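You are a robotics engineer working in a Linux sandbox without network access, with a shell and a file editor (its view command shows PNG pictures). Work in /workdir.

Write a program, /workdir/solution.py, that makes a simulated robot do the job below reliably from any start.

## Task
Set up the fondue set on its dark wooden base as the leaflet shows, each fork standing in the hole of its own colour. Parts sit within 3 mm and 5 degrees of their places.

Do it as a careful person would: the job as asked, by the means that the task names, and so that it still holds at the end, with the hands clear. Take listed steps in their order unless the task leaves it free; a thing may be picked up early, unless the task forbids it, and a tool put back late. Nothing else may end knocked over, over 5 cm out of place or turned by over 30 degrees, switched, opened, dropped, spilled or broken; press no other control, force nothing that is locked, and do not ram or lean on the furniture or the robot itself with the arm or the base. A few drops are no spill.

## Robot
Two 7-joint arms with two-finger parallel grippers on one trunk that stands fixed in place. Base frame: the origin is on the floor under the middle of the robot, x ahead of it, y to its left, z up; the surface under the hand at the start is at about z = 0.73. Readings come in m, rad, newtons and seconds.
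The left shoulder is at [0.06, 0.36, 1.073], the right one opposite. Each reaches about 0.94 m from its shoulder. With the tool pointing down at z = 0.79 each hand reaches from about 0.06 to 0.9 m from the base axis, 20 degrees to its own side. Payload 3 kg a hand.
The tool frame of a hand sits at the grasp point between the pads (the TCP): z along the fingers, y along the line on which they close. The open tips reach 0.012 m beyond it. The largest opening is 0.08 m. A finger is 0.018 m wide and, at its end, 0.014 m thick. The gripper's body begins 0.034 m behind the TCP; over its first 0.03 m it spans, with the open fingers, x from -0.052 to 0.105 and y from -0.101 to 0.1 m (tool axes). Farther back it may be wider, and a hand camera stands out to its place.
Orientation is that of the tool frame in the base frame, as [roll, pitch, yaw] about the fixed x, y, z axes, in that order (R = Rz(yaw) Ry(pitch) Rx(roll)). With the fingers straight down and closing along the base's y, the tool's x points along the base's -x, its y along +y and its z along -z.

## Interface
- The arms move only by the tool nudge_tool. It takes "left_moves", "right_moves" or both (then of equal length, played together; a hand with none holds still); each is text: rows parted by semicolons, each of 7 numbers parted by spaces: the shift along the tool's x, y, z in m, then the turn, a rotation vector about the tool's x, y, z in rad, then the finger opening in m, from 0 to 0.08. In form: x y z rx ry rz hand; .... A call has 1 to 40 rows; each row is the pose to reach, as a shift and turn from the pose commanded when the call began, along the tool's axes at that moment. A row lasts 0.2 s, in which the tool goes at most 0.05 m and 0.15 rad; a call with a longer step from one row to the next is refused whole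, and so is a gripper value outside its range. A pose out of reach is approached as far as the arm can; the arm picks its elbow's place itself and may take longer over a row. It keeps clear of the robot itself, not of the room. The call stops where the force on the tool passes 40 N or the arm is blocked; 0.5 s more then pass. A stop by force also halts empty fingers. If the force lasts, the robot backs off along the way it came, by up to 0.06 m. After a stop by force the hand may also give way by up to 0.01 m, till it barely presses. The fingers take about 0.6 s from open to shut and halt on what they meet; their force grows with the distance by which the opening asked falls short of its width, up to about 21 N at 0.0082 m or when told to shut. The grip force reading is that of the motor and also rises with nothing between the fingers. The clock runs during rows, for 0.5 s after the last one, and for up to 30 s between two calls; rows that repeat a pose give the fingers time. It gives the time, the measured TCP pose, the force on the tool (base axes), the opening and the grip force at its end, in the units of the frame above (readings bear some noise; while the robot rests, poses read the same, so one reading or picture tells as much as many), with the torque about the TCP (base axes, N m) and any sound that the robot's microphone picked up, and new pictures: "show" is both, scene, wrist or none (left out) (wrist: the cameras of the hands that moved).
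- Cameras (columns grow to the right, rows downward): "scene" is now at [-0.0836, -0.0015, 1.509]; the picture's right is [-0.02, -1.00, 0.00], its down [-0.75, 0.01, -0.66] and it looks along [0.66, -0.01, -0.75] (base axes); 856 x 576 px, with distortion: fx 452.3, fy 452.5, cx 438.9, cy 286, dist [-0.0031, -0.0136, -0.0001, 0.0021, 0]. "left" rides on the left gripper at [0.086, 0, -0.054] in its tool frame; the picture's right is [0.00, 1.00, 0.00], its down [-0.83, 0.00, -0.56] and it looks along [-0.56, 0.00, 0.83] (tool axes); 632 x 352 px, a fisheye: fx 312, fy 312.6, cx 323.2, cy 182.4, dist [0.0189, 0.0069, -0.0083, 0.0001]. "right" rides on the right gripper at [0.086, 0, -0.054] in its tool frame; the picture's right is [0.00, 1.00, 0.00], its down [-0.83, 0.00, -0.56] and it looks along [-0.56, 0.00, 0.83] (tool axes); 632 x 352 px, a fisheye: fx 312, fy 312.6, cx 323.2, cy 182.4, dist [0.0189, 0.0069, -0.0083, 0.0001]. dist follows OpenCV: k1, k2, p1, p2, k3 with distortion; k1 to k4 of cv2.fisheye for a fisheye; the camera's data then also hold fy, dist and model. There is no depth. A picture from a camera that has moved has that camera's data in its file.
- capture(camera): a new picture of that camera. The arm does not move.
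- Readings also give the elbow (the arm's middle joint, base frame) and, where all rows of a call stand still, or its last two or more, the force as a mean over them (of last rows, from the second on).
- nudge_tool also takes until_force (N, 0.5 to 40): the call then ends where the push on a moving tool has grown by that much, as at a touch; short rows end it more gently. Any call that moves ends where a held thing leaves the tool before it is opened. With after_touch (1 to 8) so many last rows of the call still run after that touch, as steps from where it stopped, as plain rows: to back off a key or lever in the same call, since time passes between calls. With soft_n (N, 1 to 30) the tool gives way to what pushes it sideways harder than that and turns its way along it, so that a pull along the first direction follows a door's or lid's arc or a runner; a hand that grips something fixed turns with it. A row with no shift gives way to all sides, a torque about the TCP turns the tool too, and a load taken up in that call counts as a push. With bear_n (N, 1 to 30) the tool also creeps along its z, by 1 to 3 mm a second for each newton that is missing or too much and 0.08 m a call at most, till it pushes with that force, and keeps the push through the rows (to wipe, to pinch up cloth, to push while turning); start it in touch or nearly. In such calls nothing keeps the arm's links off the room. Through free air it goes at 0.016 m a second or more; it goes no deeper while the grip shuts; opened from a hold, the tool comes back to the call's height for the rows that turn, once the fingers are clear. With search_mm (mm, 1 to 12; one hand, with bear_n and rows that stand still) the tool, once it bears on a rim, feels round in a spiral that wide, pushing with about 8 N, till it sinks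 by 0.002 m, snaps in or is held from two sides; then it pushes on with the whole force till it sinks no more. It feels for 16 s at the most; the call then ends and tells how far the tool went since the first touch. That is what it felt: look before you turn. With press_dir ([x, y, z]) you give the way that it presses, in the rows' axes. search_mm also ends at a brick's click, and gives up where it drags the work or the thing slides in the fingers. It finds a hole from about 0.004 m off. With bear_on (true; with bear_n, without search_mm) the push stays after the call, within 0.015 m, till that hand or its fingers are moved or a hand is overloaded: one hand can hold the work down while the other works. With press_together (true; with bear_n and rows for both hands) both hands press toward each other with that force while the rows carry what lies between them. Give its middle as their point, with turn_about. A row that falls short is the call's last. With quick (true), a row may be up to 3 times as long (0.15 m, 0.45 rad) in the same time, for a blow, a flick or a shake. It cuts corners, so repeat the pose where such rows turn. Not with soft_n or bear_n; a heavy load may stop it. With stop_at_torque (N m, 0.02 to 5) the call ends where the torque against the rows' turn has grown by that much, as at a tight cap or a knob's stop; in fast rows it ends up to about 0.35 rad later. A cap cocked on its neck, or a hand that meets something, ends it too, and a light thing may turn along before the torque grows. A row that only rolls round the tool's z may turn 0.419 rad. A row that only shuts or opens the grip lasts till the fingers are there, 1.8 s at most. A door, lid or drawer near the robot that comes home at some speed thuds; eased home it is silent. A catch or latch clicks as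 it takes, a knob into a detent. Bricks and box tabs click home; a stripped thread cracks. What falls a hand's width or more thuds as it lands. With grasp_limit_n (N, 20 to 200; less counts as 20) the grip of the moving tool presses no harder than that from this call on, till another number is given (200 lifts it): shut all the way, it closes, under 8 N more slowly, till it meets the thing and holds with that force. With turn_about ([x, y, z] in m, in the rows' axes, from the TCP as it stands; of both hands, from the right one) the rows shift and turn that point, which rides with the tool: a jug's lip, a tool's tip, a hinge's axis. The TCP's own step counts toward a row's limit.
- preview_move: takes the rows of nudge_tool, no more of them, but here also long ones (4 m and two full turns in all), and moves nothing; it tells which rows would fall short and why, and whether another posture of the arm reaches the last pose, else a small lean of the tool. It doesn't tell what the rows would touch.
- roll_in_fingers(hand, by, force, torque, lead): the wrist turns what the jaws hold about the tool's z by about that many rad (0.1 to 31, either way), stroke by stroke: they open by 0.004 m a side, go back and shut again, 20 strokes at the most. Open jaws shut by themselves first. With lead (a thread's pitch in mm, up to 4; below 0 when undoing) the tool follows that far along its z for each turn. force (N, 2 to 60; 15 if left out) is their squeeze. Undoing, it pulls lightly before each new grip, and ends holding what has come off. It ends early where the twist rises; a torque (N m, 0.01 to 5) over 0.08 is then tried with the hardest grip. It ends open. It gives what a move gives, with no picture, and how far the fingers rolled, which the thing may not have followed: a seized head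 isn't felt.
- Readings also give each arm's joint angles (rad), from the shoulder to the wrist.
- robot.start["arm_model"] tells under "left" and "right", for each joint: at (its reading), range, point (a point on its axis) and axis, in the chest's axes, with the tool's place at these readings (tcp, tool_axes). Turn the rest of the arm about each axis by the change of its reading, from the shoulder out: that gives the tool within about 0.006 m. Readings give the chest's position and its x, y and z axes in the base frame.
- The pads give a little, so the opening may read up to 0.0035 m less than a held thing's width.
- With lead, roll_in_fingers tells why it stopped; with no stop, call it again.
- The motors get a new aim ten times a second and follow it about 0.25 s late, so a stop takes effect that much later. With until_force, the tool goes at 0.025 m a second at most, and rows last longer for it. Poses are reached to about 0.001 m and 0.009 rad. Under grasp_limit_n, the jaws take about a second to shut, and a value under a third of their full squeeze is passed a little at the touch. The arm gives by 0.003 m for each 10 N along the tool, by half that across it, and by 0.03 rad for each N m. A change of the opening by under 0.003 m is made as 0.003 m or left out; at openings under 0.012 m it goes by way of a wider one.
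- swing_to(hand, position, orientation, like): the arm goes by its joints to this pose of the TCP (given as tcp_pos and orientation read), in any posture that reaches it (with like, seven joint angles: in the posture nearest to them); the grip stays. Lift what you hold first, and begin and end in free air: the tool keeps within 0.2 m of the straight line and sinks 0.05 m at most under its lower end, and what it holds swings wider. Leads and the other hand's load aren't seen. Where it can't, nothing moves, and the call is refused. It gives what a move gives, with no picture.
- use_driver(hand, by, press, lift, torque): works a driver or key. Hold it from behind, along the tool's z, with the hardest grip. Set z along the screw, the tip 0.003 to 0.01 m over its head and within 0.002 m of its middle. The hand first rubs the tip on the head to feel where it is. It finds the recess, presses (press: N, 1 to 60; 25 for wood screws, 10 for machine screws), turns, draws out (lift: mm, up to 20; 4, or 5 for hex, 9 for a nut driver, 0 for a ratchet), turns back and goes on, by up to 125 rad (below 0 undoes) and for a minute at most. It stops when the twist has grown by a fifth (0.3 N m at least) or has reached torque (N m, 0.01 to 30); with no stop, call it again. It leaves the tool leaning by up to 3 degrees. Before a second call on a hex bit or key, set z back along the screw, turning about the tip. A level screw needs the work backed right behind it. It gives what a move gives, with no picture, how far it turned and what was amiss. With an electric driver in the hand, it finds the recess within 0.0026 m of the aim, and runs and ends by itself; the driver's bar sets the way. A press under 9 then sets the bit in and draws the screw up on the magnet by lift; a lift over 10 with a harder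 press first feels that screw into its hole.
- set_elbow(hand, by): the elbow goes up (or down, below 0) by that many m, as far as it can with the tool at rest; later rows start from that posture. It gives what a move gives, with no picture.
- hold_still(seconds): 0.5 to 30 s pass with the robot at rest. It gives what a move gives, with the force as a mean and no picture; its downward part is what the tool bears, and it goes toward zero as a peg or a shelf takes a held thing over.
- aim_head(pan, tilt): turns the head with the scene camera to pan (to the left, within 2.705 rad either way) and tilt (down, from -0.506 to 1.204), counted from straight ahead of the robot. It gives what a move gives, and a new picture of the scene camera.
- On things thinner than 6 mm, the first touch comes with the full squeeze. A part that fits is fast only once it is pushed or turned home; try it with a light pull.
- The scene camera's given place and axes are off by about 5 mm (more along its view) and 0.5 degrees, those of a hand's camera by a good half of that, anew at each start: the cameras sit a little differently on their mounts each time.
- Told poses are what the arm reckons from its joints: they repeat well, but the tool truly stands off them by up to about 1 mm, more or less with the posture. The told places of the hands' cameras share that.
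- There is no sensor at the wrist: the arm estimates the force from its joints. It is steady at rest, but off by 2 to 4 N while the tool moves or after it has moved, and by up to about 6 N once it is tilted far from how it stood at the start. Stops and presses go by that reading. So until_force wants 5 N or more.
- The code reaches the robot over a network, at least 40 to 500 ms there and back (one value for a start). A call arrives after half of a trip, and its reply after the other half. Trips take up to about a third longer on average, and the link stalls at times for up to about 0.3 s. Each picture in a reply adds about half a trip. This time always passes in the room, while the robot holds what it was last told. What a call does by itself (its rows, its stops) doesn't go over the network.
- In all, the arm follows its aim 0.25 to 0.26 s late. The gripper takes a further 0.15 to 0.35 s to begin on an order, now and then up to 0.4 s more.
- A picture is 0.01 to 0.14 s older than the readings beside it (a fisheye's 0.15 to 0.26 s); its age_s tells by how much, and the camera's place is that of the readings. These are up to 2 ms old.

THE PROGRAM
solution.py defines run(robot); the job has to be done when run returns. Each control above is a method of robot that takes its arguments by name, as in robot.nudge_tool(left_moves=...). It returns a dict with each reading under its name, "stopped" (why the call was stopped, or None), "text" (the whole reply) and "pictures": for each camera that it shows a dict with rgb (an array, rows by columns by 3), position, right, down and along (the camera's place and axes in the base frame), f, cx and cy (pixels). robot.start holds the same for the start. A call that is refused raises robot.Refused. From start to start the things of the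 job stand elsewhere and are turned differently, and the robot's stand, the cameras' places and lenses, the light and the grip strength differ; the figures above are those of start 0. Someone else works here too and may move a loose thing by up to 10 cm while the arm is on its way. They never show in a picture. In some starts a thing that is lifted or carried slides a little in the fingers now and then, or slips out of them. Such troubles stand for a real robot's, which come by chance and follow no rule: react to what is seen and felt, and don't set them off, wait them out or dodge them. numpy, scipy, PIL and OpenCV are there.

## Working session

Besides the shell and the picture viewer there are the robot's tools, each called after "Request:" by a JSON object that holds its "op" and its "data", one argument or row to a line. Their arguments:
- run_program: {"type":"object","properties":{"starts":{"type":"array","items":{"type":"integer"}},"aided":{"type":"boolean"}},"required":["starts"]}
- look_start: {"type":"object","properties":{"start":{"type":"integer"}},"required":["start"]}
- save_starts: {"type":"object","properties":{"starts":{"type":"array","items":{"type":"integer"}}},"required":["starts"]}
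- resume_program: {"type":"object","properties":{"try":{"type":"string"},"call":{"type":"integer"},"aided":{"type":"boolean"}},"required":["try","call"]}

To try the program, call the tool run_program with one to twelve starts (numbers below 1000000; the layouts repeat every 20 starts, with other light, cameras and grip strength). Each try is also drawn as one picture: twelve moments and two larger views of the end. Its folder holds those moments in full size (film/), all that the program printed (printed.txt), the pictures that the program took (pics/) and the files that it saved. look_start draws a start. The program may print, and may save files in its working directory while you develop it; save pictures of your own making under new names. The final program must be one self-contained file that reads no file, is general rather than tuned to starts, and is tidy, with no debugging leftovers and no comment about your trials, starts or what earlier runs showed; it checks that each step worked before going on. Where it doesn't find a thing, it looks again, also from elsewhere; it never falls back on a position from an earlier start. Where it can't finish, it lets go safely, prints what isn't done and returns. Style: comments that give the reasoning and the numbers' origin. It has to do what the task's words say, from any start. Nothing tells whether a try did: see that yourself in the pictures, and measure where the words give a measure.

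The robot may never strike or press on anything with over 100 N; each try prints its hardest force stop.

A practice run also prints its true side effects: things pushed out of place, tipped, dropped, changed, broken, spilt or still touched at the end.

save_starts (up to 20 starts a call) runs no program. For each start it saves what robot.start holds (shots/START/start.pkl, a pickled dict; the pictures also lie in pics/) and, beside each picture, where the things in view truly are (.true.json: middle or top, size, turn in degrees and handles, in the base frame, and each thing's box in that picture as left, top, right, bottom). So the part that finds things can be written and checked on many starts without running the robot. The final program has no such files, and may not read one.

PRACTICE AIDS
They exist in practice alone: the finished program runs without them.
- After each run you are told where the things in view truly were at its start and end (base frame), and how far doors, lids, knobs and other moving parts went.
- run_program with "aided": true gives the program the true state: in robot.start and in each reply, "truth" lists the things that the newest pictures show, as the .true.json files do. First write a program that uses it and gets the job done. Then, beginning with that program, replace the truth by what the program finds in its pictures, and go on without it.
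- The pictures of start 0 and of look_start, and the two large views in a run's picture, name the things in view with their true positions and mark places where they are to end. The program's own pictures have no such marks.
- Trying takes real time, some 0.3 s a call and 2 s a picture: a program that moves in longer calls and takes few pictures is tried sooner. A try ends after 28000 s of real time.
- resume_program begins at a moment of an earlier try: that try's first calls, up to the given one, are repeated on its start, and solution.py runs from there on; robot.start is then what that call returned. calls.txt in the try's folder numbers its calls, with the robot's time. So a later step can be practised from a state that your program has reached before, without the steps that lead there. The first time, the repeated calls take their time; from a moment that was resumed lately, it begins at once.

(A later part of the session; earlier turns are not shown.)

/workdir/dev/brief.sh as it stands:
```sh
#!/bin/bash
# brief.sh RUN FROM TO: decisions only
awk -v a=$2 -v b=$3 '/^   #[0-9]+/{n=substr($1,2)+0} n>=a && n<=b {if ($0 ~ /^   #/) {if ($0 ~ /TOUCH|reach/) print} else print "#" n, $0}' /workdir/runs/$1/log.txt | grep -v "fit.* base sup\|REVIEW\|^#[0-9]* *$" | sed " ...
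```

```bash
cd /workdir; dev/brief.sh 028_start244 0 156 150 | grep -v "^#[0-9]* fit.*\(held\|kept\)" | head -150
```

```text
# CARRY fork
# SEEK fork
#1 find True 3s
#1 fit[0] sup 0.81 view 1.00 p [704. 89.1 743.9] tilt 71.5 yaw -121.5 FOUND marks 0.91/32 |  [ 0.6 -0.8 1.6] tilt 72.0 yaw -102.0
#1 CONFIRM fork
#2 fit[1] sup 0.93 view 0.84 p [702.8 88.9 745.1] tilt 71.5 yaw -123.4 loose marks 0.96/27 |  [1.3 2.1 3. ] tilt 72.0 yaw -102.0
#3 fit[2] sup 0.87 view 1.00 p [703.3 89.1 745.2] tilt 72.1 yaw -122.1 LOCATE True first 0.93 dihedral 73 marks 1.00/32 |  [-0.2 -0.3 2. ] tilt 72.0 y
#3 plan left score -1.00 lean 75 grip [ -0. 0. 175.] target [-127. 50. 10.]
#3 plan left score -1.00 lean 75 grip [ -0. 0. 175.] target [-127. 50. 10.]
#3 plan left score -1.00 lean 75 grip [ -0. 0. 175.] target [-127. 50. 10.]
#3 plan left score -1.00 lean 75 grip [ -0. 0. 175.] target [-127. 50. 10.]
#3 TAKE_APART fork
#3 plan left score 1.00 lean 3 HANDOVER grip [-0. 10. 25.] target [-20. -54. 252.]
#3 plan left score -1.00 lean 75 grip [ -0. 0. 175.] target [395. 150. -0.]
#3 plan right score 0.67 lean 12 LAY o18 grip [ -0. 11. 188.] target [203. 60. 5.]
#3 STAND collar
#3 CARRY collar
#3 plan collar left score 1.00 lean 0 grip [11. 40. 22.] target [-250. 142. 0.]
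#5 fit[4] collar sup 0.89 view 1.00 p [574.6 48.4 903.5] tilt 0.3 yaw -15.0 |  [ 0.6 -0.6 0.5] tilt 0.0 yaw -98.0
#5 plan collar left score 0.79 lean 0 grip [11. 40. 22.] target [-250. 142. 0.]
#5 GRASP collar left score 0.79 lean 0 grip [11. 40. 22.] target [-250. 142. 0.]
#8 INSERT collar
 #12 t782 L rows 13 {uf6} -> p [720.9 339.1 762.1] F [-1.1 0.9 -0.7] w 3.2 TOUCH e5/0 
#15 fit[13] collar sup 0.93 view 1.00 p [715.7 298.4 740.3] tilt 0.4 yaw 8.1 |  [ 0.7 -0.5 1.3] tilt 0.0 yaw -77.0
#15 => collar off [ 1.1 -0.1 0.3] tilt 0.2 yaw 7.5 misfit 0.37
#15 STAND pot
#15 CARRY pot
#15 plan pot left score 1.00 lean 0 grip [63. 36. 66.] target [309. -89. -1.]
#17 fit[14] pot sup 0.89 view 0.91 p [575. 49.4 832.7] tilt 0.1 yaw 89.6 marks 1.00/29 |  [ 0.9 -0.6 1.2] tilt 0.0 yaw -90.0
#17 plan pot left score 1.00 lean 0 grip [63. 36. 66.] target [309. -89. -1.]
#17 GRASP pot left score 1.00 lean 0 grip [63. 36. 66.] target [309. -89. -1.]
#20 INSERT pot
 #24 t815 L rows 13 {uf6} -> p [ 541.9 -216.4 807.2] F [ 0.2 -1. -5.6] w 4.0 TOUCH e40/-5 
#27 fit[23] pot sup 0.85 view 0.90 p [ 484.5 -259.6 740.8] tilt 0.2 yaw 7.1 marks 0.88/24 |  [ 0.5 -1.5 1.3] tilt 0.0 yaw -173.0
#27 => pot off [ 0.5 -0.1 2. ] tilt 0.5 yaw 0.1 misfit 0.69
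#27 STAND fork
#27 CARRY fork
#27 plan right score 0.67 lean 12 LAY o18 grip [ -0. 11. 188.] target [203. 60. 5.]
#30 fit[24] sup 0.51 view 0.53 p [705.5 89.3 745.5] tilt 72.0 yaw -122.1 loose marks 0.53/32 NOSHOW |  [2.1 0. 2.4] tilt 72.0 yaw -102.0
#30 SEEK fork
#31 find True 4s
#31 fit[25] sup 0.87 view 0.92 p [704. 89.1 743.7] tilt 70.9 yaw -121.2 FOUND marks 0.81/32 |  [ 0.5 -1.6 2.4] tilt 72.0 yaw -102.0
#31 CONFIRM fork
#32 fit[26] sup 0.95 view 0.89 p [704.3 89.9 745. ] tilt 72.3 yaw -121.7 loose marks 0.95/22 |  [0.7 0.3 1.5] tilt 72.0 yaw -102.0
#33 fit[27] sup 0.87 view 0.72 p [704.1 90.3 744.5] tilt 72.6 yaw -121.9 LOCATE True first 0.97 dihedral 25 marks 0.93/5 |  [0.6 1.3 0.5] tilt 72.0 ya
#33 plan right score 0.67 lean 13 LAY o18 grip [ -0. 11. 188.] target [203. 60. 5.]
#34 GRASP right score 0.67 lean 13 LAY o18 grip [ -0. 11. 188.] target [203. 60. 5.]
#36 way_out [0. 0. 3.]
 #39 t888 R rows 12 {uf6} -> p [ 633.3 -339.6 754.3] F [0.8 0.7 0. ] w 2.0 TOUCH e51/-3 
#41 fit[29] sup 0.91 view 0.99 p [ 638.1 -152.1 744.6] tilt 90.1 yaw -0.6 loose marks 0.94/32 |  [ 0.1 1.9 -0.6] tilt 90.0 yaw 0.0
#41 => off [-96.7 -86.4 -91.5] tilt 90.3 yaw 89.2 misfit 52.9
#41 CARRY fork
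#41 CONFIRM fork
#42 fit[30] sup 0.91 view 1.00 p [ 637.7 -153.9 744.6] tilt 89.3 yaw -0.7 loose marks 0.74/32 |  [-0.5 0.2 0.9] tilt 90.0 yaw 0.0
#43 fit[31] sup 0.76 view 1.00 p [ 638. -153.8 744.5] tilt 89.1 yaw -1.0 LOCATE True first 0.91 dihedral 29 marks 0.53/32 |  [-0.7 0.3 1. ] tilt 90.0 
#43 plan right score 0.67 lean 29 LAY o18 grip [ -0. 11. 188.] target [203. 60. 5.]
#44 fit[32] sup 0.70 view 0.61 p [ 636.6 -153.9 744.2] tilt 89.1 yaw -0.2 loose marks 0.50/32 |  [-0.7 0.1 0.7] tilt 90.0 yaw 0.0
#44 plan right score 0.67 lean 29 LAY o18 grip [ -0. 11. 188.] target [203. 60. 5.]
#44 GRASP right score 0.67 lean 29 LAY o18 grip [ -0. 11. 188.] target [203. 60. 5.]
#46 way_out [0. 0. 3.]
 #49 t926 R rows 12 {uf6} -> p [ 634.3 -341.2 754.3] F [-1.2 1.3 0.3] w 1.9 TOUCH e11/0 
#51 fit[34] sup 0.71 view 0.66 p [ 637.7 -152.6 744.9] tilt 90.0 yaw -0.9 loose marks 0.61/32 |  [-1.7 -0.6 -0.2] tilt 90.0 yaw 0.0
#51 => off [-96.2 -87.2 -91.1] tilt 90.2 yaw 88.9 misfit 52.87
#51 CARRY fork
#51 CONFIRM fork
#53 fit[35] sup 0.83 view 1.00 p [ 637.3 -153.6 745.1] tilt 89.4 yaw -0.3 loose marks 0.82/32 |  [-1.3 -1.6 1. ] tilt 90.0 yaw 0.0
#54 fit[36] sup 0.80 view 1.00 p [ 638.1 -152.2 744.3] tilt 89.1 yaw -0.7 LOCATE True first 0.89 dihedral 30 marks 0.53/32 |  [-1. -0.2 0.8] tilt 90.0
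#54 plan right score 0.67 lean 29 LAY o18 grip [ -0. 11. 188.] target [203. 60. 5.]
#55 fit[37] sup 0.72 view 0.63 p [ 636.7 -152.2 744.1] tilt 89.1 yaw 0.2 loose marks 0.53/32 |  [-1. -0.2 0.5] tilt 90.0 yaw 0.0
#55 plan right score 0.67 lean 29 LAY o18 grip [ -0. 11. 188.] target [203. 60. 5.]
#55 GRASP right score 0.67 lean 29 LAY o18 grip [ -0. 11. 188.] target [203. 60. 5.]
#57 way_out [0. 0. 3.]
 #60 t967 R rows 12 {uf6} -> p [ 634.4 -342.7 754.3] F [-1.7 1.4 -0.1] w 1.9 TOUCH e22/-1 
#62 fit[39] sup 0.70 view 0.66 p [ 628.5 -153.5 745.2] tilt 90.0 yaw 0.3 loose marks 0.50/32 |  [-0.9 0.5 0.2] tilt 90.0 yaw -180.0
#62 => off [-95.3 -94.3 -90.7] tilt 90.1 yaw 90.1 misfit 53.96
#62 CARRY fork
#62 CONFIRM fork
#64 fit[40] sup 0.85 view 1.00 p [ 630.2 -154.4 744.9] tilt 89.4 yaw -0.4 loose marks 0.81/32 |  [-0.5 -0.4 0.9] tilt 90.0 yaw -180.0
#65 fit[41] sup 0.82 view 1.00 p [ 630.8 -153.1 744.2] tilt 88.7 yaw -1.1 LOCATE True first 0.90 dihedral 29 marks 0.56/32 |  [-1. 1. 1.4] tilt 90.0 y
#65 plan right score 0.33 lean 29 LAY o18 grip [ -0. 11. 188.] target [203. 60. 5.]
#67 fit[42] sup 0.75 view 0.61 p [ 630. -153.9 743.9] tilt 88.7 yaw -1.0 loose marks 0.67/32 |  [-1.6 0.1 1.1] tilt 90.0 yaw -180.0
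#67 plan right score 0.33 lean 29 LAY o18 grip [ -0. 11. 188.] target [203. 60. 5.]
#67 GRASP right score 0.33 lean 29 LAY o18 grip [ -0. 11. 188.] target [203. 60. 5.]
#69 way_out [0. 0. 3.]
 #72 t1009 R rows 12 {uf6} -> p [ 634.7 -341.3 754.7] F [-2.5 0.7 0.9] w 1.9 TOUCH e32/-2 
#74 fit[44] sup 0.72 view 0.65 p [ 629.3 -152.4 745. ] tilt 90.0 yaw -0.7 loose marks 0.60/32 |  [-1.8 -0.4 -0.1] tilt 90.0 yaw -180.0
#74 => off [-96.4 -95.2 -91. ] tilt 90.2 yaw 89.1 misfit 54.41
#74 CARRY fork
#74 CONFIRM fork
#76 fit[45] sup 0.88 view 1.00 p [ 630.4 -151.5 743.9] tilt 89.0 yaw -0.6 loose marks 0.79/32 |  [-0.6 0.5 0.7] tilt 90.0 yaw -180.0
#77 fit[46] sup 0.83 view 1.00 p [ 629.7 -152.9 744.5] tilt 89.9 yaw 0.4 LOCATE True first 0.84 dihedral 30 marks 0.56/32 |  [ 0.4 -0.9 -0.3] tilt 90.
#77 plan right score 0.33 lean 30 LAY o18 grip [ -0. 11. 188.] target [203. 60. 5.]
#78 fit[47] sup 0.72 view 0.62 p [ 627.7 -152.3 744.6] tilt 89.9 yaw 0.8 loose marks 0.49/32 |  [-1. -0.2 -0.2] tilt 90.0 yaw -180.0
#78 plan right score 0.33 lean 30 LAY o18 grip [ -0. 11. 188.] target [203. 60. 5.]
#78 GRASP right score 0.33 lean 30 LAY o18 grip [ -0. 11. 188.] target [203. 60. 5.]
#80 way_out [0. 0. 3.]
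 #83 t1050 R rows 12 {uf6} -> p [ 634.4 -341.6 754.2] F [ 1.1 -0.1 1.2] w 1.9 TOUCH e47/-5 
#85 fit[49] sup 0.70 view 0.61 p [ 634.6 -154.3 745.1] tilt 90.0 yaw 0.6 loose marks 0.50/32 |  [-1.3 -0.3 0.1] tilt 90.0 yaw 0.0
#85 => off [-94.5 -87.7 -90.8] tilt 90.2 yaw 90.4 misfit 52.58
#85 CARRY fork
#85 CONFIRM fork
#87 fit[50] sup 0.91 view 1.00 p [ 637.4 -153.6 744.2] tilt 89.2 yaw -0.4 loose marks 0.79/32 |  [-0.3 0.5 0.5] tilt 90.0 yaw 0.0
#88 fit[51] sup 0.78 view 1.00 p [ 637.2 -154.2 744.4] tilt 88.9 yaw -0.7 LOCATE True first 0.90 dihedral 30 marks 0.63/32 |  [-1. -0.2 1.2] tilt 90.0
#88 plan right score 0.67 lean 29 LAY o18 grip [ -0. 11. 188.] target [203. 60. 5.]
#89 fit[52] sup 0.64 view 0.62 p [ 636.4 -154.3 744.4] tilt 88.9 yaw -0.8 loose marks 0.62/32 |  [-2. -0.3 1.2] tilt 90.0 yaw 0.0
#89 plan right score 0.33 lean 29 LAY o18 grip [ -0. 11. 188.] target [203. 60. 5.]
#89 GRASP right score 0.33 lean 29 LAY o18 grip [ -0. 11. 188.] target [203. 60. 5.]
#91 way_out [0. 0. 3.]
 #94 t1090 R rows 13 {uf6} -> p [ 634.2 -342.8 754.3] F [1.7 0.8 0.8] w 1.9 TOUCH e56/-7 
#96 fit[54] sup 0.69 view 0.66 p [ 628.9 -153. 744.7] tilt 90.0 yaw 0.3 loose marks 0.47/32 |  [-0.5 -0. -0.2] tilt 90.0 yaw 180.0
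#96 => off [-95.8 -94. -91.1] tilt 90.1 yaw 90.1 misfit 54.07
#96 CARRY fork
#96 CONFIRM fork
#98 fit[55] sup 0.82 view 1.00 p [ 630.5 -154.2 745. ] tilt 89.4 yaw -0.7 loose marks 0.76/32 |  [-0.7 -1.2 0.9] tilt 90.0 yaw 180.0
#99 fit[56] sup 0.75 view 1.00 p [ 630.9 -153.5 744.5] tilt 88.9 yaw -1.2 LOCATE True first 0.93 dihedral 30 marks 0.62/32 |  [-1.1 -0.5 1.3] tilt 90.
#99 plan right score 0.33 lean 29 LAY o18 grip [ -0. 11. 188.] target [203. 60. 5.]
#100 fit[57] sup 0.77 view 0.63 p [ 630.2 -153.5 744.4] tilt 88.9 yaw -1.1 loose marks 0.71/32 |  [-1.7 -0.5 1.3] tilt 90.0 yaw 180.0
#100 plan right score 0.15 lean 30 LAY o18 grip [ 1. 11. 188.] target [203. 60. 5.]
#100 plan right score 0.15 lean 30 LAY o18 grip [ 1. 11. 188.] target [203. 60. 5.]
#101 fit[58] sup 0.66 view 0.62 p [ 630.6 -153.5 744.3] tilt 88.9 yaw -1.2 loose marks 0.68/32 |  [-1.4 -0.5 1.2] tilt 90.0 yaw 180.0
#101 plan right score 0.15 lean 30 LAY o18 grip [ 1. 11. 188.] target [203. 60. 5.]
#101 GRASP right score 0.15 lean 30 LAY o18 grip [ 1. 11. 188.] target [203. 60. 5.]
#103 way_out [0. 0. 0.]
 #106 t1138 R rows 12 {uf6} -> p [ 634.8 -341.1 754.4] F [-1.9 0.9 0.1] w 1.9 TOUCH e73/-12 
#108 fit[60] sup 0.70 view 0.61 p [ 637.3 -154.3 744.8] tilt 89.9 yaw 0.4 loose marks 0.50/32 |  [-1. -0.3 0.9] tilt 90.0 yaw 0.0
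#108 => off [-94.5 -85.5 -91. ] tilt 90.1 yaw 90.1 misfit 52.2
#108 CARRY fork
#108 CONFIRM fork
#110 fit[61] sup 0.87 view 1.00 p [ 639.8 -154.1 744.2] tilt 89.2 yaw -0.9 loose marks 0.74/32 |  [-0.7 -0.1 1.5] tilt 90.0 yaw 0.0
#111 fit[62] sup 0.77 view 1.00 p [ 639.6 -154.6 744.4] tilt 89.0 yaw -1.1 LOCATE True first 0.87 dihedral 27 marks 0.50/32 |  [-1.3 -0.6 2.1] tilt 90
#111 plan right score 0.67 lean 29 LAY o18 grip [ -0. 11. 188.] target [203. 60. 5.]
#112 fit[63] sup 0.68 view 0.61 p [ 638.7 -154.4 744.3] tilt 89.0 yaw -1.1 loose marks 0.57/32 |  [-2.2 -0.3 2. ] tilt 90.0 yaw 0.0
#112 plan right score 0.67 lean 29 LAY o18 grip [ -0. 11. 188.] target [203. 60. 5.]
#112 GRASP right score 0.67 lean 29 LAY o18 grip [ -0. 11. 188.] target [203. 60. 5.]
#114 way_out [0. 0. 3.]
 #117 t1177 R rows 13 {uf6} -> p [ 633.6 -341.3 755.4] F [-0.6 -0.4 -1.1] w 1.9 TOUCH e81/-14 
#119 fit[65] sup 0.73 view 0.66 p [ 637.9 -152.6 745.2] tilt 90.0 yaw -1.0 loose marks 0.58/32 |  [-1.8 0.4 0.1] tilt 90.0 yaw 0.0
#119 => off [-96.2 -87.2 -90.8] tilt 90.2 yaw 88.7 misfit 52.81
#119 fork: the did not get to its place
#119 CHECK_BOARD 
#122 CARRY pot
#122 plan pot left score 1.00 lean 0 grip [63. 36. 66.] target [ 0. 0. 93.]
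#123 fit[66] pot sup 0.84 view 0.91 p [ 485. -259.6 741.3] tilt 0.3 yaw 7.2 marks 0.80/30 |  [ 1. -1.4 1.8] tilt 0.0 yaw -173.0
#123 plan pot left score 1.00 lean 0 grip [63. 36. 66.] target [ 0. 0. 93.]
#123 GRASP pot left score 1.00 lean 0 grip [63. 36. 66.] target [ 0. 0. 93.]
#126 INSERT pot
 #127 t1208 L rows 28 {pic} -> p [ 582.1 -158.5 863. ] F [ 0.9 -1.2 -0.1] w 0.0 TOUCH e38/-4
#129 fit[68] pot sup 0.78 view 0.90 p [ 512. -240.2 740.6] tilt 0.3 yaw 38.4 marks 0.13/31 |  [ 1. -1. 1.1] tilt 0.0 yaw -170.0
#129 find pot True 19s
#129 fit[69] pot sup 0.90 view 0.98 p [ 512. -240.1 740.7] tilt 0.2 yaw 9.5 FOUND marks 0.94/51 |  [ 1. -0.9 1.2] tilt 0.0 yaw -170.0
```

View /workdir/runs/028_start244/film.png

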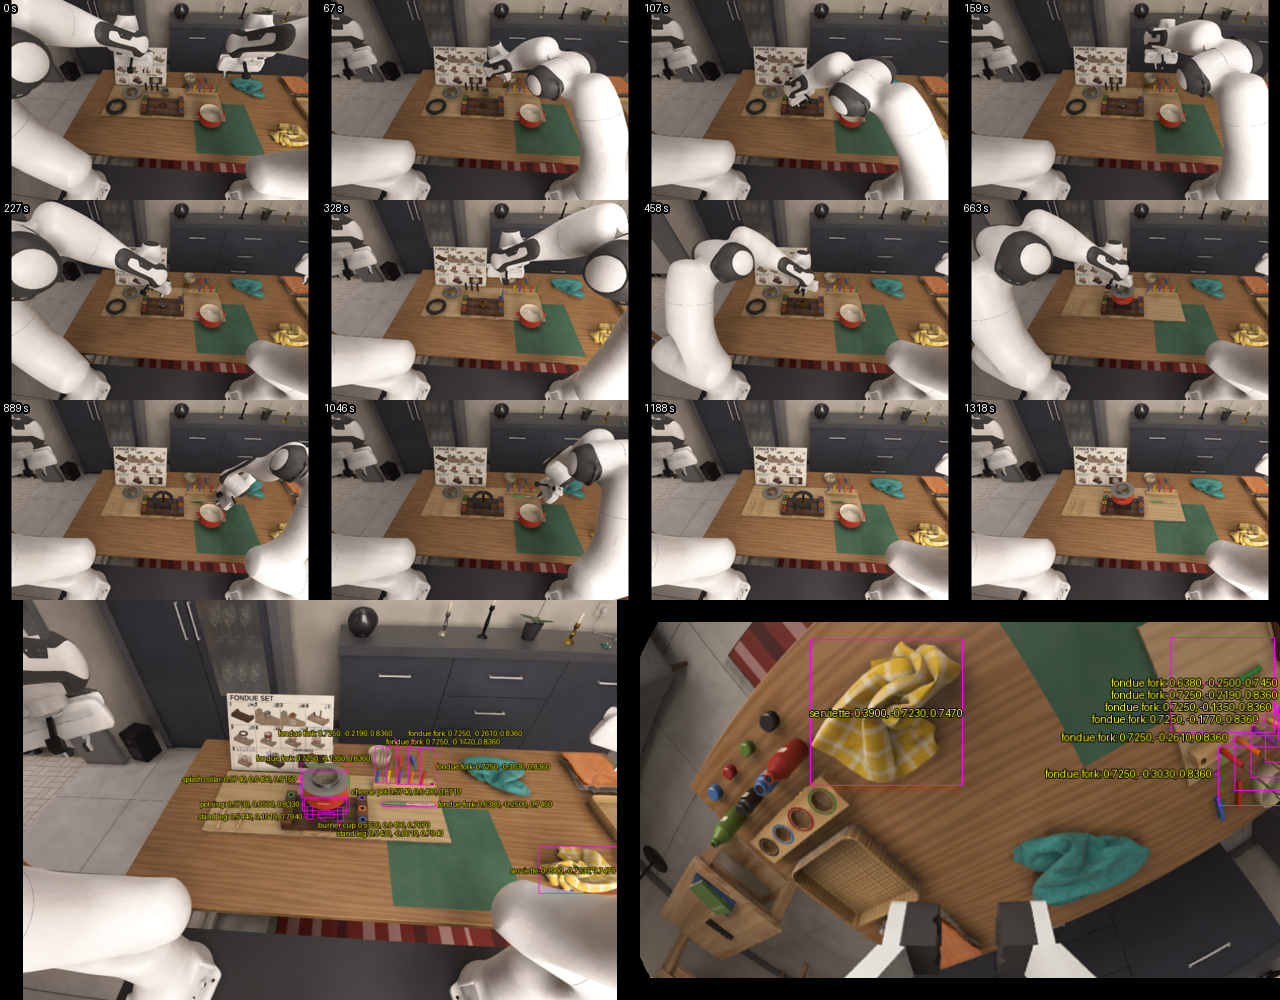

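```bash
cd /workdir && cat src/50_moves.py
```

```text
# ---------------------------------------------------------------------------------------------
# Choosing grips, viewpoints and routes
# ---------------------------------------------------------------------------------------------

TURNS = np.radians(np.arange(0, 360, 7.5))
STAND_OFF = 0.07                # from here, over its grip, the camera sees the whole of a part
MOST_LEAN = np.radians(65)      # beyond this, what is said of the posture no longer holds
SKEWS = np.radians([0, 20, -20, 40, -40, 60, -60])
MEETING_PLACE = np.array([0.52, 0.0, 1.06])     # in easy reach of both arms, and over everything


def stack(poses):
    return np.array([pose.p for pose in poses]), np.array([pose.R for pose in poses])


class Grips:
    """All grips on a part at one pose, by style and by turn about its axis: whether they are
    possible for an arm (score over 0), and how good they are (merit). With `at_hand`, only those
    count that are right under the hand as it stands. A side grip may be set at a `skew` to the
    rod, which the pads then swing round as they shut."""

    def __init__(self, arm, heights, part, pose, askew=False, side_grips=None, at_hand=False, skew=0.0):
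        self.arm, self.part, self.pose, self.sideways = arm, part, pose, bool(side_grips)
        # The top of a rod that is in no socket may be 4 mm further from where it is seen.
        self.opening = part.opening + 0.008 * (askew and part.fallen and not self.sideways)
        if skew:
            self.opening = (2 * part.barrel[0] + PAD_WIDTH * abs(np.sin(skew))) / np.cos(skew) + 0.008
        turns, grips = [Pose(R=rot(turn * Z)) for turn in TURNS], side_grips or part.grips()
        self.local = [[turn @ Pose(grip.p * Z, rot(skew * X)) @ grip.shifted(-grip.p * Z) for turn in turns]
                      for grip in grips]
        p, R = (np.array(a) for a in zip(*map(stack, self.local)))
        self.allowed = part.can_grip(p, R, askew) | self.sideways
        p, R = self.tools = pose(p), pose.R @ R
        posture = Posture(arm, p + STAND_OFF * Z, R)
        lean = np.arccos(np.clip(-R[..., 2, 2], -1, 1))
        turn = self.turn_from(arm.pose)
        # The hand comes straight down till its tips are 4 mm beyond the top, then along the axis.
        self.along = 0 if self.sideways else part.height - part.grip_height + 0.016
        way = np.minimum(np.linalg.norm((p + self.along * pose.axis - arm.pose.p)[..., :2], axis=-1), 0.1)
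        self.score = np.minimum(posture.ease, (MOST_LEAN - lean) / 0.15)
        if at_hand:
            self.score[(way > 0.02) | (turn > 0.2)] = -1
        if skew:
            spine = np.linspace(0, part.height, 40)[:, None] * Z
            swung = np.array([carried(grip.inv()(spine), *tools) for grip, *tools in zip(grips, p, R)])
            self.score[heights.gap(swung) < -0.002] = -1
        # A side grip feels for the surface under it, so it needs less room there.
        ok = self.score > 0
        self.score[ok] = np.minimum(self.score[ok], arm.score(
            heights, p[ok] + 0.002 * self.sideways * Z, R[ok], self.opening, np.mean(part.widths)))
        # Best are an upright part and hand, little moving, and fingers clear of clutter.
        tips = carried(fingers(self.opening).points(0.007), p, R)
        amid_clutter = np.mean(tips[..., 2] < heights.clutter.within(0.005)[heights.cells(tips)], -1)
        self.merit = (0.15 * self.score - 0.35 * pose.tilt - 0.25 * lean - 0.03 * np.abs(posture.roll)
                      - 0.02 * turn - 0.3 * way - np.sqrt(amid_clutter) - 0.4 * abs(skew))
        for failed in part.failed_grips:
            self.merit -= 0.4 * (np.linalg.norm(p - failed.p, axis=-1) < 0.02) * (self.turn_from(failed) < 0.4)

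    def turn_from(self, pose):
        return np.arccos(np.clip((np.sum(self.tools[1] * pose.R, (-1, -2)) - 1) / 2, -1, 1))

    def level(self):
        """Leaves the grips whose fingers, on their way down, pass on either side of a rod."""
        self.score[np.abs(self.tools[1][..., 2, 1]) > 0.27 * np.sin(self.pose.tilt)] = -1
        return self

    def avoid(self, points):
        """Marks down the grips that bring the hand near these points of the other hand. The two
        fingers' tips do come to 11 mm of each other."""
        tree, ok = KDTree(points), self.score > 0
        for skin, ample in ((fingers(self.opening).points(0.007), 0.01), (HAND_SKIN, 0.025)):
            gaps = tree.query(carried(skin, *self.tools)[ok], distance_upper_bound=ample)[0].min(-1)
            self.score[ok] = np.minimum(self.score[ok], 2 * gaps / ample - 1)
        return self


class Transfer:
    """The best way for one arm to take a part from one pose to another with a single grip."""

    def __init__(self, source, target):
        part = self.part = source.part
        self.arm, self.opening, self.sideways = source.arm, source.opening, source.sideways
        self.to_hand_over = False
        turn = TURNS[None, :] - TURNS[:, None]
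        fits = np.abs(wrap(turn, part.period)) < 1e-3 if part.period and not self.sideways else True
        score = np.minimum(source.score[:, :, None], target.score[:, None, :])
        score = np.where(source.allowed[:, :, None] & fits, score, -1)
        merit = np.where(score > 0, score + source.merit[:, :, None] + target.merit[:, None, :], -9)
        best = style, i, j = np.unravel_index(np.argmax(merit), merit.shape)
        self.score, self.merit = score[best], merit[best]
        self.tool = source.pose @ source.local[style][i]
        self.source, self.target = self.tool @ target.local[style][i].inv(), spun(target.pose, turn[i, j])
        clear = self.tool.shifted(source.along * self.source.axis)
        self.way_in = [clear.shifted((STAND_OFF - source.along) * Z), clear, self.tool]


def best_transfer(pairs):
    return max(itertools.starmap(Transfer, pairs), key=lambda transfer: transfer.merit)


def plan_transfer(sources, arms, heights, target, stages):
    """A transfer by one of these sets of grips straight to the target or, where no grip suits
    both ends well, to that one of the `stages` from which the best second one leads there."""
    def grips(pose):
        return {arm: Grips(arm, heights, sources[0].part, pose) for arm in arms}

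    def best(sources, targets):
        return best_transfer((source, targets[source.arm]) for source in sources)

    targets = grips(target)
    plan = best(sources, targets)
    # A second handling has its own risk, so it must gain a third of the ample room.
    worth = plan.score + 0.33
    for stage in stages:
        if worth > 0.6:
            break
        first = best(sources, grips(stage))
        if first.score > worth:
            second = best(grips(first.target).values(), targets)
            if second.score > worth:
                plan, worth = first, min(first.score, second.score)
    return plan


def plan_sideways(heights, rod, poses, targets, to_hand_over, at_hand, skews=(0.0,)):
    """A transfer that takes a rod from the side, as it is at one of these poses, to one of the
    targets, which are listed for each arm."""
    grips = partial(Grips, heights=heights, part=rod, side_grips=rod.side_grips(to_hand_over))
    plan = best_transfer(pair for arm in targets for pair in itertools.product(
        [grips(arm, pose=pose, at_hand=at_hand, skew=skew).level() for pose in poses for skew in skews],
        [grips(arm, pose=pose) for pose in targets[arm]]))
    plan.to_hand_over = to_hand_over
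    return plan


def held_up(arm, rod):
    """Poses in which a rod is held out to the other hand, so tilted that neither has to lean far."""
    turns = [rot(-arm.mirror * np.radians(degrees) * X) for degrees in (45, 60, 75)]
    return [Pose(MEETING_PLACE - R @ rod.middle, R) for R in turns]


def plan_viewpoint(arms, heights, target, distance, slant, facing):
    """The arm and tool pose whose camera has a free view of a point from this distance, or from
    a little further if need be, and as nearly as may be at this slant from the vertical and
    along `facing`, either way."""
    R = np.array([tool_turn(yaw, np.radians(lean)) for yaw in TURNS[::2] for lean in range(-30, 31, 15)])
    along = R @ CAMERA_MOUNT.axis
    options = []
    for arm, further in itertools.product(arms, (0, 0.05, 0.1)):
        p = target - (distance + further) * along - R @ CAMERA_MOUNT.p
        sight = target - np.linspace(0.06, distance, 40)[:, None] * along[:, None]
        scores = [arm.score(layer, p, R, FULL_OPENING) for layer in (heights, heights.clutter)]
        score = np.minimum.reduce([*scores, heights.gap(sight, 0.01) / 0.01])
        merit = (score - 0.05 * np.abs(Posture(arm, p, R).roll) - 5 * further
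                 - 0.3 * np.linalg.norm(p - arm.pose.p, axis=1)
                 - 0.4 * np.abs(np.arccos(-along[:, 2]) - slant) + 0.7 * np.minimum(np.abs(along @ facing), 0.6))
        options += [(merit[i], arm, Pose(p[i], R[i])) for i in np.flatnonzero(score > 0.3)]
    if not options:
        raise Trouble("no hand camera can get a view there")
    return max(options, key=lambda option: option[0])[1:]


def turning(arm, start, goal):
    """The tool's orientation as a function of the share of the way, and the whole angle. The
    lean and the turn about the vertical are blended apart, and the turn goes the way round
    that keeps the last joint within its range."""
    leans, yaws, rolls = [], [], []
    for pose in (start, goal):
        lean, away = swing(-Z, pose.axis), pose.p - arm.shoulder
        leans.append(rotvec(lean))
        yaws.append(Pose(R=lean.T @ pose.R @ DOWN).yaw)
        rolls.append(np.arctan2(away[1], away[0]) - arm.mirror * Posture(arm, pose.p, pose.R).roll)
    lean, turn = leans[1] - leans[0], rolls[1] - rolls[0]
    turn += wrap(yaws[1] - yaws[0] - turn)
    return (lambda t: rot(leans[0] + t * lean) @ rot((yaws[0] + t * turn) * Z) @ DOWN,
            abs(turn) + np.linalg.norm(lean))


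def cheapest_way(places, tolls):
    """The rows and columns of the cheapest way over a grid of places, from the middle of its first
    row to the middle of its last. A step costs its length times the toll where it is taken."""
    index = np.arange(tolls.size).reshape(tolls.shape)
    steps = [(index[:-1], index[1:]), (index[:, :-1], index[:, 1:]),
             (index[:-1, :-1], index[1:, 1:]), (index[:-1, 1:], index[1:, :-1])]
    a, b = (np.concatenate([ends.ravel() for ends in side]) for side in zip(*steps))
    lengths = np.linalg.norm(places.reshape(-1, 3)[a] - places.reshape(-1, 3)[b], axis=1) + 1e-6
    graph = csr_matrix((lengths * (tolls.flat[a] + tolls.flat[b]), (a, b)), (tolls.size,) * 2)
    way, last = ([row[len(row) // 2]] for row in (index[0], index[-1]))
    _, (onward,) = dijkstra(graph, False, last, return_predecessors=True)
    while way[-1:] != last:
        way.append(onward[way[-1]])
    return np.transpose(np.unravel_index(way, tolls.shape))


def plan_route(arm, heights, goal, load=None):
    """Rows that take the tool up, across and down to `goal`, no higher than the things on the
    way demand, and round them where that is shorter. `load` is a held part's skin, in the tool
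    frame; it is kept over open ground, where it would do least harm if it fell."""
    start, span = arm.pose, goal.p - arm.pose.p
    orientation, angle = turning(arm, start, goal)
    skin = np.concatenate([HAND_SKIN, fingers(arm.width).points(0.01)] + [load] * (load is not None))

    def clear_poses(shares, offsets):
        """Poses at these shares of the straight way and offsets from it, raised as needed."""
        p = start.p + shares[..., None] * span + offsets[..., None] * unit(np.cross(Z, span))
        R = np.reshape([orientation(share) for share in shares.flat], (*shares.shape, 3, 3))
        R = np.broadcast_to(R, (*p.shape, 3))
        body, wrist = carried(skin, p, R), Posture(arm, p, R).skin()
        p[..., 2] += np.max([np.maximum(below - layer.gap(points, sideways), 0)
                             for layer, points, (sideways, below) in (
                                 (heights, body, AMPLE_UNDER_WAY), (heights, wrist, AMPLE_WRIST),
                                 (heights.clutter, body, AMPLE_UNDER_WAY))], 0)
        return p, R

    shares = np.linspace(0, 1, int(max(np.linalg.norm(span) / 0.02, angle / 0.15)) + 2)
    offsets = grid((0.24, 0.02)).ravel()
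    p, R = clear_poses(shares[:, None], offsets)
    # A climb counts twice, as does a step with the load off the board. One at the end of the
    # arm's reach, or with the load beside something as high as the pot, counts five times.
    ease = Posture(arm, p, R).ease
    tolls = 1 + 4 * (1 - ease) ** 2 + 100 * (ease < -0.2)
    if load is not None:
        under = heights.cells(p + R @ load.mean(0))
        tolls += heights.heights[under] < heights.level + BOARD_THICKNESS / 2
        tolls += sum(8 * (layer.within(margin)[under] - heights.level)
                     for layer in (heights, heights.clutter) for margin in (0.03, 0.05, 0.08))
    rows, columns = cheapest_way(p * (1, 1, 2), tolls).T
    # The grid's steps are cut in three and their corners rounded off.
    thirds = np.arange(-2, 3 * len(rows)) / 3
    p, R = clear_poses(*(uniform_filter1d(np.interp(thirds, np.arange(len(rows)), values), 5)
                         for values in (shares[rows], offsets[columns])))
    # Each point is as high as its neighbours need, and the way rises and falls just once.
    z = maximum_filter1d(p[:, 2], 5)
    p[:, 2] = np.minimum(np.maximum.accumulate(z), np.maximum.accumulate(z[::-1])[::-1])
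    if Posture(arm, p, R).ease.min() < -0.3:
        raise Trouble(f"the {arm.side} arm has no way there within its reach")
    # Rows of 25 mm are an easy pace, at which corners are cut by a few mm only.
    return straight([start, *map(Pose, p, R), goal], 0.025)
```

```bash
cd /workdir && sed -n 150,388p src/40_table.py; cat dev/st.py; cat dev/t_undo.py
```

```text
    side = BOARD[1][1] + LEAFLET_DEPTH + 0.01
    guesses = [Guess(base @ upright((x, side, -BOARD_THICKNESS), np.pi), BESIDE_BOARD)
               for x in np.linspace(-0.35, 0.35, 15)]
    return max((search([view], leaflet_outline, guess) for guess in guesses),
               key=lambda fit: fit.merit * fit.in_view).pose


def fit_round(view, part, pose, shift, tilt):
    """Fits a round part that stands near `pose`. Its turn is sought all round if the picture
    holds the whole of it; else, where one stray edge could pass for its marks, only nearby."""
    def guess(pose, sigma):
        # The top is what shows best, so a tilt is counted about that.
        return Guess(pose, sigma, pose @ Pose(part.height * Z))

    def evidence(pose):
        found, in_sight = part.marks_found(view, pose)
        return found - 0.5 * in_sight           # up to half of them lie on some edge by chance

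    fit = search([view], lambda eye: part.unhidden(part.edges(eye), eye),
                 guess(pose, [shift, shift, 0.004, tilt, tilt, 0]))
    if part.period:
        whole = view.frames(view.project(fit.pose(part.skin))).mean() > 0.9
        span = part.period / 2 if whole else 0.1
        # Steps of 1 mm at its rim, which is two or three pixels in a close view.
        turned = max((spun(fit.pose, turn) for turn in np.arange(-span, span, 0.001 / part.radius)),
                     key=evidence)
        fit = search([view], part.outline, guess(turned, [0.002, 0.002, 0.002, 0.03, 0.03, 0.04]))
    return fit


class Table:
    """The base's pose, and all else relative to it, so that a better look at the base sets the
    rest right as well."""

    def __init__(self, base, leaflet):
        self.base, self.leaflet = base, base.inv() @ leaflet
        self.parts = []
        self.clutter = np.zeros((0, 3))

    def of(self, kind):
        return [part for part in self.parts if isinstance(part, kind)]

    def standing(self, *but):
        return [part for part in self.parts if part.pose is not None and part not in but]

    def screens(self, but=None):
        """What may hide things from a camera, without the part or the FIXTURES looked at."""
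        return ([(self.base, FIXTURES)] * (but is not FIXTURES) + [(self.base @ self.leaflet, LEAFLET)]
                + [(self.base @ part.pose, part) for part in self.standing(but)])

    def heights(self, *but):
        level = self.base.p[2] - BOARD_THICKNESS
        heights = HeightMap(level, HeightMap(level))
        heights.add(self.base(np.concatenate(
            [FIXTURE_SURFACE, self.leaflet(LEAFLET_SURFACE)]
            + [part.pose(part.surface) for part in self.standing(*but)])))
        heights.clutter.add(self.base(np.concatenate(
            [self.clutter] + [DOUBT + pose.p + part.height * Z
                              for part in self.standing(*but) for pose in part.haunts])))
        return heights

    def beyond_board(self, level):
        """How far each cell of the height map is outside the board."""
        local = self.base.inv()(HeightMap.places(level))[..., :2]
        return np.max(np.maximum(BOARD[0][:2] - local, local - BOARD[1][:2]), -1)

    def note_clutter(self, view):
        """Clear edges round the board that no known thing explains are taken as the rims of
        other things, up to 45 mm high. The wood's grain stays under the threshold."""
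        level = self.base.p[2] - BOARD_THICKNESS
        floor = HeightMap.places(level)
        outside = self.beyond_board(level)
        bare = (outside > 0) & (outside < 0.25)
        bare[bare] = view.behind(self.screens()).sees(floor[bare])
        bare = cv2.erode(bare.astype(np.uint8), np.ones((9, 9))) > 0
        rims = floor[bare & (np.sum(np.abs(slopes(view, floor)) ** 2, -1) > 0.5)]
        sight = view.pose.p - rims
        self.clutter = self.base.inv()(np.concatenate(
            [rims + z * sight / sight[:, 2:] for z in (0.015, 0.03, 0.045)]))

    def is_free(self, part, pose):
        """Whether the middle of a part at this pose would be outside all that is known."""
        middle = pose(part.middle)
        bodies = [(Pose(), (*BLOCKS[1][1][:2], DECK)),
                  (self.leaflet, (LEAFLET_HALF, LEAFLET_DEPTH, LEAFLET_HEIGHT))]
        bodies += [(other.pose @ Pose(other.middle), other.middle + 0.7 * other.radius * (X + Y))
                   for other in self.standing(part) if not other.lost]
        return not any(np.all(np.abs(body.inv()(middle)) < half) for body, half in bodies)

    def vacant(self, part):
        """The poses in which a rod could stand in a socket that no other part takes up."""
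        return [Pose(socket) for socket in part.sockets
                if all(np.linalg.norm(other.pose.p - socket) > 0.01 for other in self.standing(part))]

    def open_places(self, arm, rod):
        """The few poses in which a rod would lie flat on the board with the most room for a hand."""
        heights, spine = self.heights(rod), np.linspace(0, rod.height, 20)[:, None] * Z
        poses = [self.base @ upright(spot + (0, 0.06, rod.barrel[0]), quarter * np.pi / 2)
                 @ Pose(R=rot(np.pi / 2 * X)) @ Pose(-rod.middle)
                 for spot in grid((0.3, 0.025), (0.1, 0.05), (0, 1)).reshape(-1, 3) for quarter in range(4)]
        poses = [pose for pose in poses if heights.gap(pose(spine), 0.03) > 0]
        p = np.reshape([pose(rod.barrel_middle) + 0.012 * Z for pose in poses], (-1, 3))
        yaws = [np.arctan2(pose.axis[1], pose.axis[0]) for pose in poses]
        scores = np.max([arm.score(heights, p, np.reshape([tool_turn(yaw + turn) for yaw in yaws], (-1, 3, 3)))
                         for turn in (0, np.pi)], 0)
        scores += [sum(heights.gap(pose(spine), margin) for margin in (0.06, 0.1, 0.14)) for pose in poses]
        return [poses[i] for i in np.argsort(-scores)[:6]]

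    def way_out(self, arm, rod):
        """The least shift along the ground that draws a rod, just gripped, from under other parts
        and has room for the hand; none if there is no such shift."""
        heights, roofs, pose = self.heights(), HeightMap(0), arm.pose @ rod.in_hand
        for part in self.of((Ring, Pot, Collar)):
            roofs.add(self.base(part.pose(part.surface)))
        ways = []
        for end in (1, -1):
            shifts = np.outer(np.arange(0, 0.16, 0.005), end * unit(pose.axis * (1, 1, 0))) + 0.003 * Z
            room = arm.score(heights, arm.pose.p + shifts, np.tile(arm.pose.R, (len(shifts), 1, 1)), arm.width)
            out = roofs.gap(pose(rod.skin) + shifts[:, None], 0.005) > -0.005
            ways += list(shifts[np.logical_and.accumulate(room > 0) & out])
        return min(ways, key=np.linalg.norm, default=0 * Z)

    def measure_rod(self, view, rod, pose):
        # A rod that is in a socket is nearer to its middle than an earlier look can tell.
        socket = rod.socket_at(pose)
        if socket:
            return search([view], rod.outline, Guess(self.base @ socket, IN_SOCKET))
        pose, on_end = self.base @ pose, pose.tilt < UPSET
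        if rod.located and not rod.lost:
            return fit_rod(view, rod, pose, LOCATED)
        rests = resting(self.heights(*self.of(Rod)), rod, pose(rod.barrel_middle),
                        Z if on_end else pose.axis, view.pose.p)
        rested = max(rests, key=lambda rest: rest.axis @ pose.axis, default=pose)
        return fit_rod(view, rod, rested, ON_END if on_end else LYING)

    def locate(self, rod, first, second):
        """Fits a fallen rod to the view in which it was last measured and to one more at once;
        tells whether both bear the fit out."""
        views, pose = [view.behind(self.screens(rod)) for view in (first, second)], self.base @ rod.pose
        fit = max((search(views, rod.outline, one_sided(rod, start, first.pose.p))
                   for start in (pose, triangulate(views, rod, pose))), key=lambda fit: fit.merit)
        self.note(rod, fit)
        rod.located = rod.shows(views[0], fit) and all(
            rate(view, rod.outline, fit.pose).support > 0.45 for view in views)
        rod.lost = not rod.located
        return rod.located

    def measure(self, view, part, pose):
        """The fit of a part near a pose in the base's frame, or None if it isn't seen there."""
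        view = view.behind(self.screens(part))
        if isinstance(part, Rod):
            fit = self.measure_rod(view, part, pose)
            # Many things look like a fork's handle, so a lost one must show its steel too.
            needed = 0.4 * (part.lost and not part.socket_at(self.base.inv() @ fit.pose))
        else:
            fit = fit_round(view, part, self.base @ pose, 0.005, 0.1)
            # The head camera's word on the turn is only a first guess; a hand's must be sure.
            needed = 0.6 if view.arm else 0.0
        if part.period and needed:
            found, in_sight = part.marks_found(view, fit.pose)
            if found < needed * max(in_sight, 16):
                return None
        return fit if part.shows(view, fit) else None

    def note(self, part, fit):
        """Takes a part's pose from a fit, or counts it as lost if there is none."""
        part.located &= not part.lost
        part.lost = fit is None
        if fit:
            part.pose = self.base.inv() @ fit.pose
            part.fallen = isinstance(part, Rod) and not part.socket_at(part.pose)
        part.askew |= part.fallen
        return not part.lost

    def within_sight(self, view, level):
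        """The cells at which things are sought: round the board and, for a hand camera, up to 0.5 m
        from it, where a fork's handle is 6 pixels wide."""
        distance = np.linalg.norm(HeightMap.places(level) - view.pose.p, axis=-1)
        return (self.beyond_board(level) < 0.35) & (distance < (0.5 if view.arm else np.inf))

    def round_guesses(self, view, part):
        """Poses in which a part stands on the board or the table and has round edges in the picture."""
        level = self.base.p[2] + part.stands_at
        scores = roundness(view, part.circles, HeightMap.places(level)) * self.within_sight(view, level)
        return [upright(cell_place(cell, level)) for cell in peaks(scores, 8)]

    def dropped_guesses(self, view, part):
        """The same within 0.1 m of where a part was dropped. There it may have landed on anything,
        and at a tilt, so planes of all heights and slopes are tried."""
        floor, drop, guesses = self.heights(part), self.base(part.dropped_at.p), []
        window = grid(*[(0.1 + part.radius, HeightMap.CELL)] * 2, (0, 1))[:, :, 0]
        top = floor.heights[floor.cells(drop + window)].max()
        for tilt in np.radians(np.arange(0, 49, 12)):
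            levels = np.arange(floor.level, top + 0.008, 0.015) + part.radius * np.sin(tilt) / 2
            for turn in np.linspace(0, 2 * np.pi, int(30 * np.sin(tilt)) + 1, endpoint=False):
                R = rot(tilt * heading(turn))
                for level in levels:
                    places = Pose((*drop[:2], level), R)(window)
                    scores = roundness(view, part.circles, places, R[:, 2])
                    guesses += [(scores[cell], Pose(places[cell], R)) for cell in peaks(scores, 2)]
        resting = [(score, pose) for score, pose in guesses if abs(floor.gap(pose(part.skin))) < 0.015]
        return [pose for _, pose in sorted(resting, key=lambda guess: -guess[0])[:10]]

    def rod_guesses(self, view, rod):
        """Poses in which a fallen rod, lying or on end, would look like a bar in the picture."""
        level, eye = self.base.p[2] + rod.barrel[0], view.pose.p
        floor, guesses = self.heights(*self.of(Rod)), []
        for place, way in bars(view, rod, level, self.within_sight(view, level)):
            # A leg's ends are alike. A rod that stands on end points away from under the camera.
            on_end = abs(unit(np.cross(way, eye - place))[2]) < 0.15
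            for way in [way, -way][:1 + bool(rod.period)] + [Z] * int(on_end):
                guesses += resting(floor, rod, place, way, eye)
        view = view.behind(self.screens(rod))
        return [pose for pose in guesses if view.sees(pose(rod.patch_points)).any()]

    def find(self, view, part, decoys=()):
        """Searches the whole picture for a part, except at the places of things that have already
        passed for it; notes its pose and tells if it is there."""
        if part.pose and not part.fallen:
            part.missed_at = [part.pose]
        guesses = (self.rod_guesses if isinstance(part, Rod) else self.round_guesses)(view, part)
        if part.circles and part.dropped_at:
            guesses += self.dropped_guesses(view, part)
        poses = [self.base.inv() @ guess for guess in guesses] + self.vacant(part)
        fits = [self.measure(view, part, pose) for pose in [part.pose, *poses]
                if pose and self.is_free(part, pose)]
        twins = [(twin, (self.base @ twin.pose).inv()) for twin in self.standing(part)
                 if type(twin) is type(part) and not twin.lost]

        def is_new(fit):
            # What lies in line with another part of its kind is that part, seen at a wrong depth.
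            beyond = 2 * fit.pose(part.patch_points.mean(0)) - view.pose.p
            return (self.is_free(part, self.base.inv() @ fit.pose)
                    and not any(twin.hides(local([beyond]), local(view.pose.p)) for twin, local in twins)
                    and all(np.linalg.norm(fit.pose(part.middle) - decoy) > 0.03 for decoy in decoys))

        fits = [fit for fit in fits if fit and is_new(fit)]
        best = max(fits, key=lambda fit: fit.support * np.sqrt(fit.in_view), default=None)
        return self.note(part, best)
exec(open('/workdir/dev/lib.py').read())
def _zp(p): return None if p is None else Pose(*p)
def job_at(run,n,call=None,C=None):
    """Job restored from state_n, arms read from `call`."""
    C=C or calls_of(run); s=Job(FakeRobot(C[0][2]))
    d=pickle.load(open(f'/workdir/runs/{run}/state_%03d.pkl'%n,'rb')); T=s.table=Table(_zp(d['base']),Pose()); T.leaflet=_zp(d['leaflet']); T.clutter=d['clutter']; s.head_error=_zp(d['head'])
    k=call or n; s.head_cast,s.arms[0].cast,s.arms[1].cast=d.get('casts',np.ones((3,3)))
    while 'left_tcp_pos' not in C[k][2]: k-=1
    for a,(m,o) in zip(s.arms,d['arms']): a.mount_error=_zp(m); a.opening=o; a.take_readings(C[k][2])
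    T.parts=[globals()[q['kind']](_zp(q['pose'])) for q in d['parts']]
    for p,q in zip(T.parts,d['parts']): p.seat=_zp(q['seat']); p.tint=q['tint']; p.allowed=q['allowed']; p.lost=q['lost']; p.fallen=q['fallen']; p.askew=q.get('askew',False); p.rests_on=[T.parts[i] for i in q['rests']]
    s.steps=[T.parts[i] for i in d['steps']]
    return s,C
def draw_map(T,H,paths=(),out='/tmp/a.png',rods=()):
    h=H.heights[120:400,180:620]; im=cv2.applyColorMap(np.clip((h-.72)/.3*255,0,255).astype(np.uint8),cv2.COLORMAP_VIRIDIS); im=cv2.resize(im,None,fx=2,fy=2,interpolation=cv2.INTER_NEAREST)
    px=lambda p:np.int32(np.column_stack([(p[:,1]+1)/.0025-180,p[:,0]/.0025-120])*2)
    for p,c in zip(paths,[(0,0,255),(255,255,255),(0,255,255),(255,0,255),(0,128,255),(255,255,0)]*9): cv2.polylines(im,[px(np.array(p))],False,c,1,cv2.LINE_AA)
    for p in rods: cv2.polylines(im,[px(np.array(p))],False,(0,0,255),2,cv2.LINE_AA); cv2.circle(im,tuple(map(int,px(np.array(p))[0])),4,(255,255,255),-1)
    im=im[::-1,::-1]
    if out: cv2.imwrite(out,im)
    return im
exec(open('/workdir/dev/sim.py').read())
L=[c for c in pickle.load(open(args[0],'rb')) if c[2]=='none']
for i,(n,k,kind,p,R) in enumerate(L):
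    job,f=restore(n,k,p,R); T=job.table; out=[]; t0=time.time(); pl=job.plan(f); out.append('plain %.2f o%.0f %s'%(pl.score,pl.opening*1e3,mm((T.base.inv()@pl.target)(f.middle),0) if pl.score>0 else '')); t1=time.time()
    def stand(q,place):
        seat,q.seat=q.seat,place; pl=job.plan(q); out.append('%s:%.2f'%(q.name[:2],pl.score)); q.pose=place; q.seat=seat
    job.stand=stand
    if pl.score<=0: job.take_apart(f)
    print(i,n,k,' '.join(out),'%.0f %.0fs'%(t1-t0,time.time()-t1),flush=True)
```

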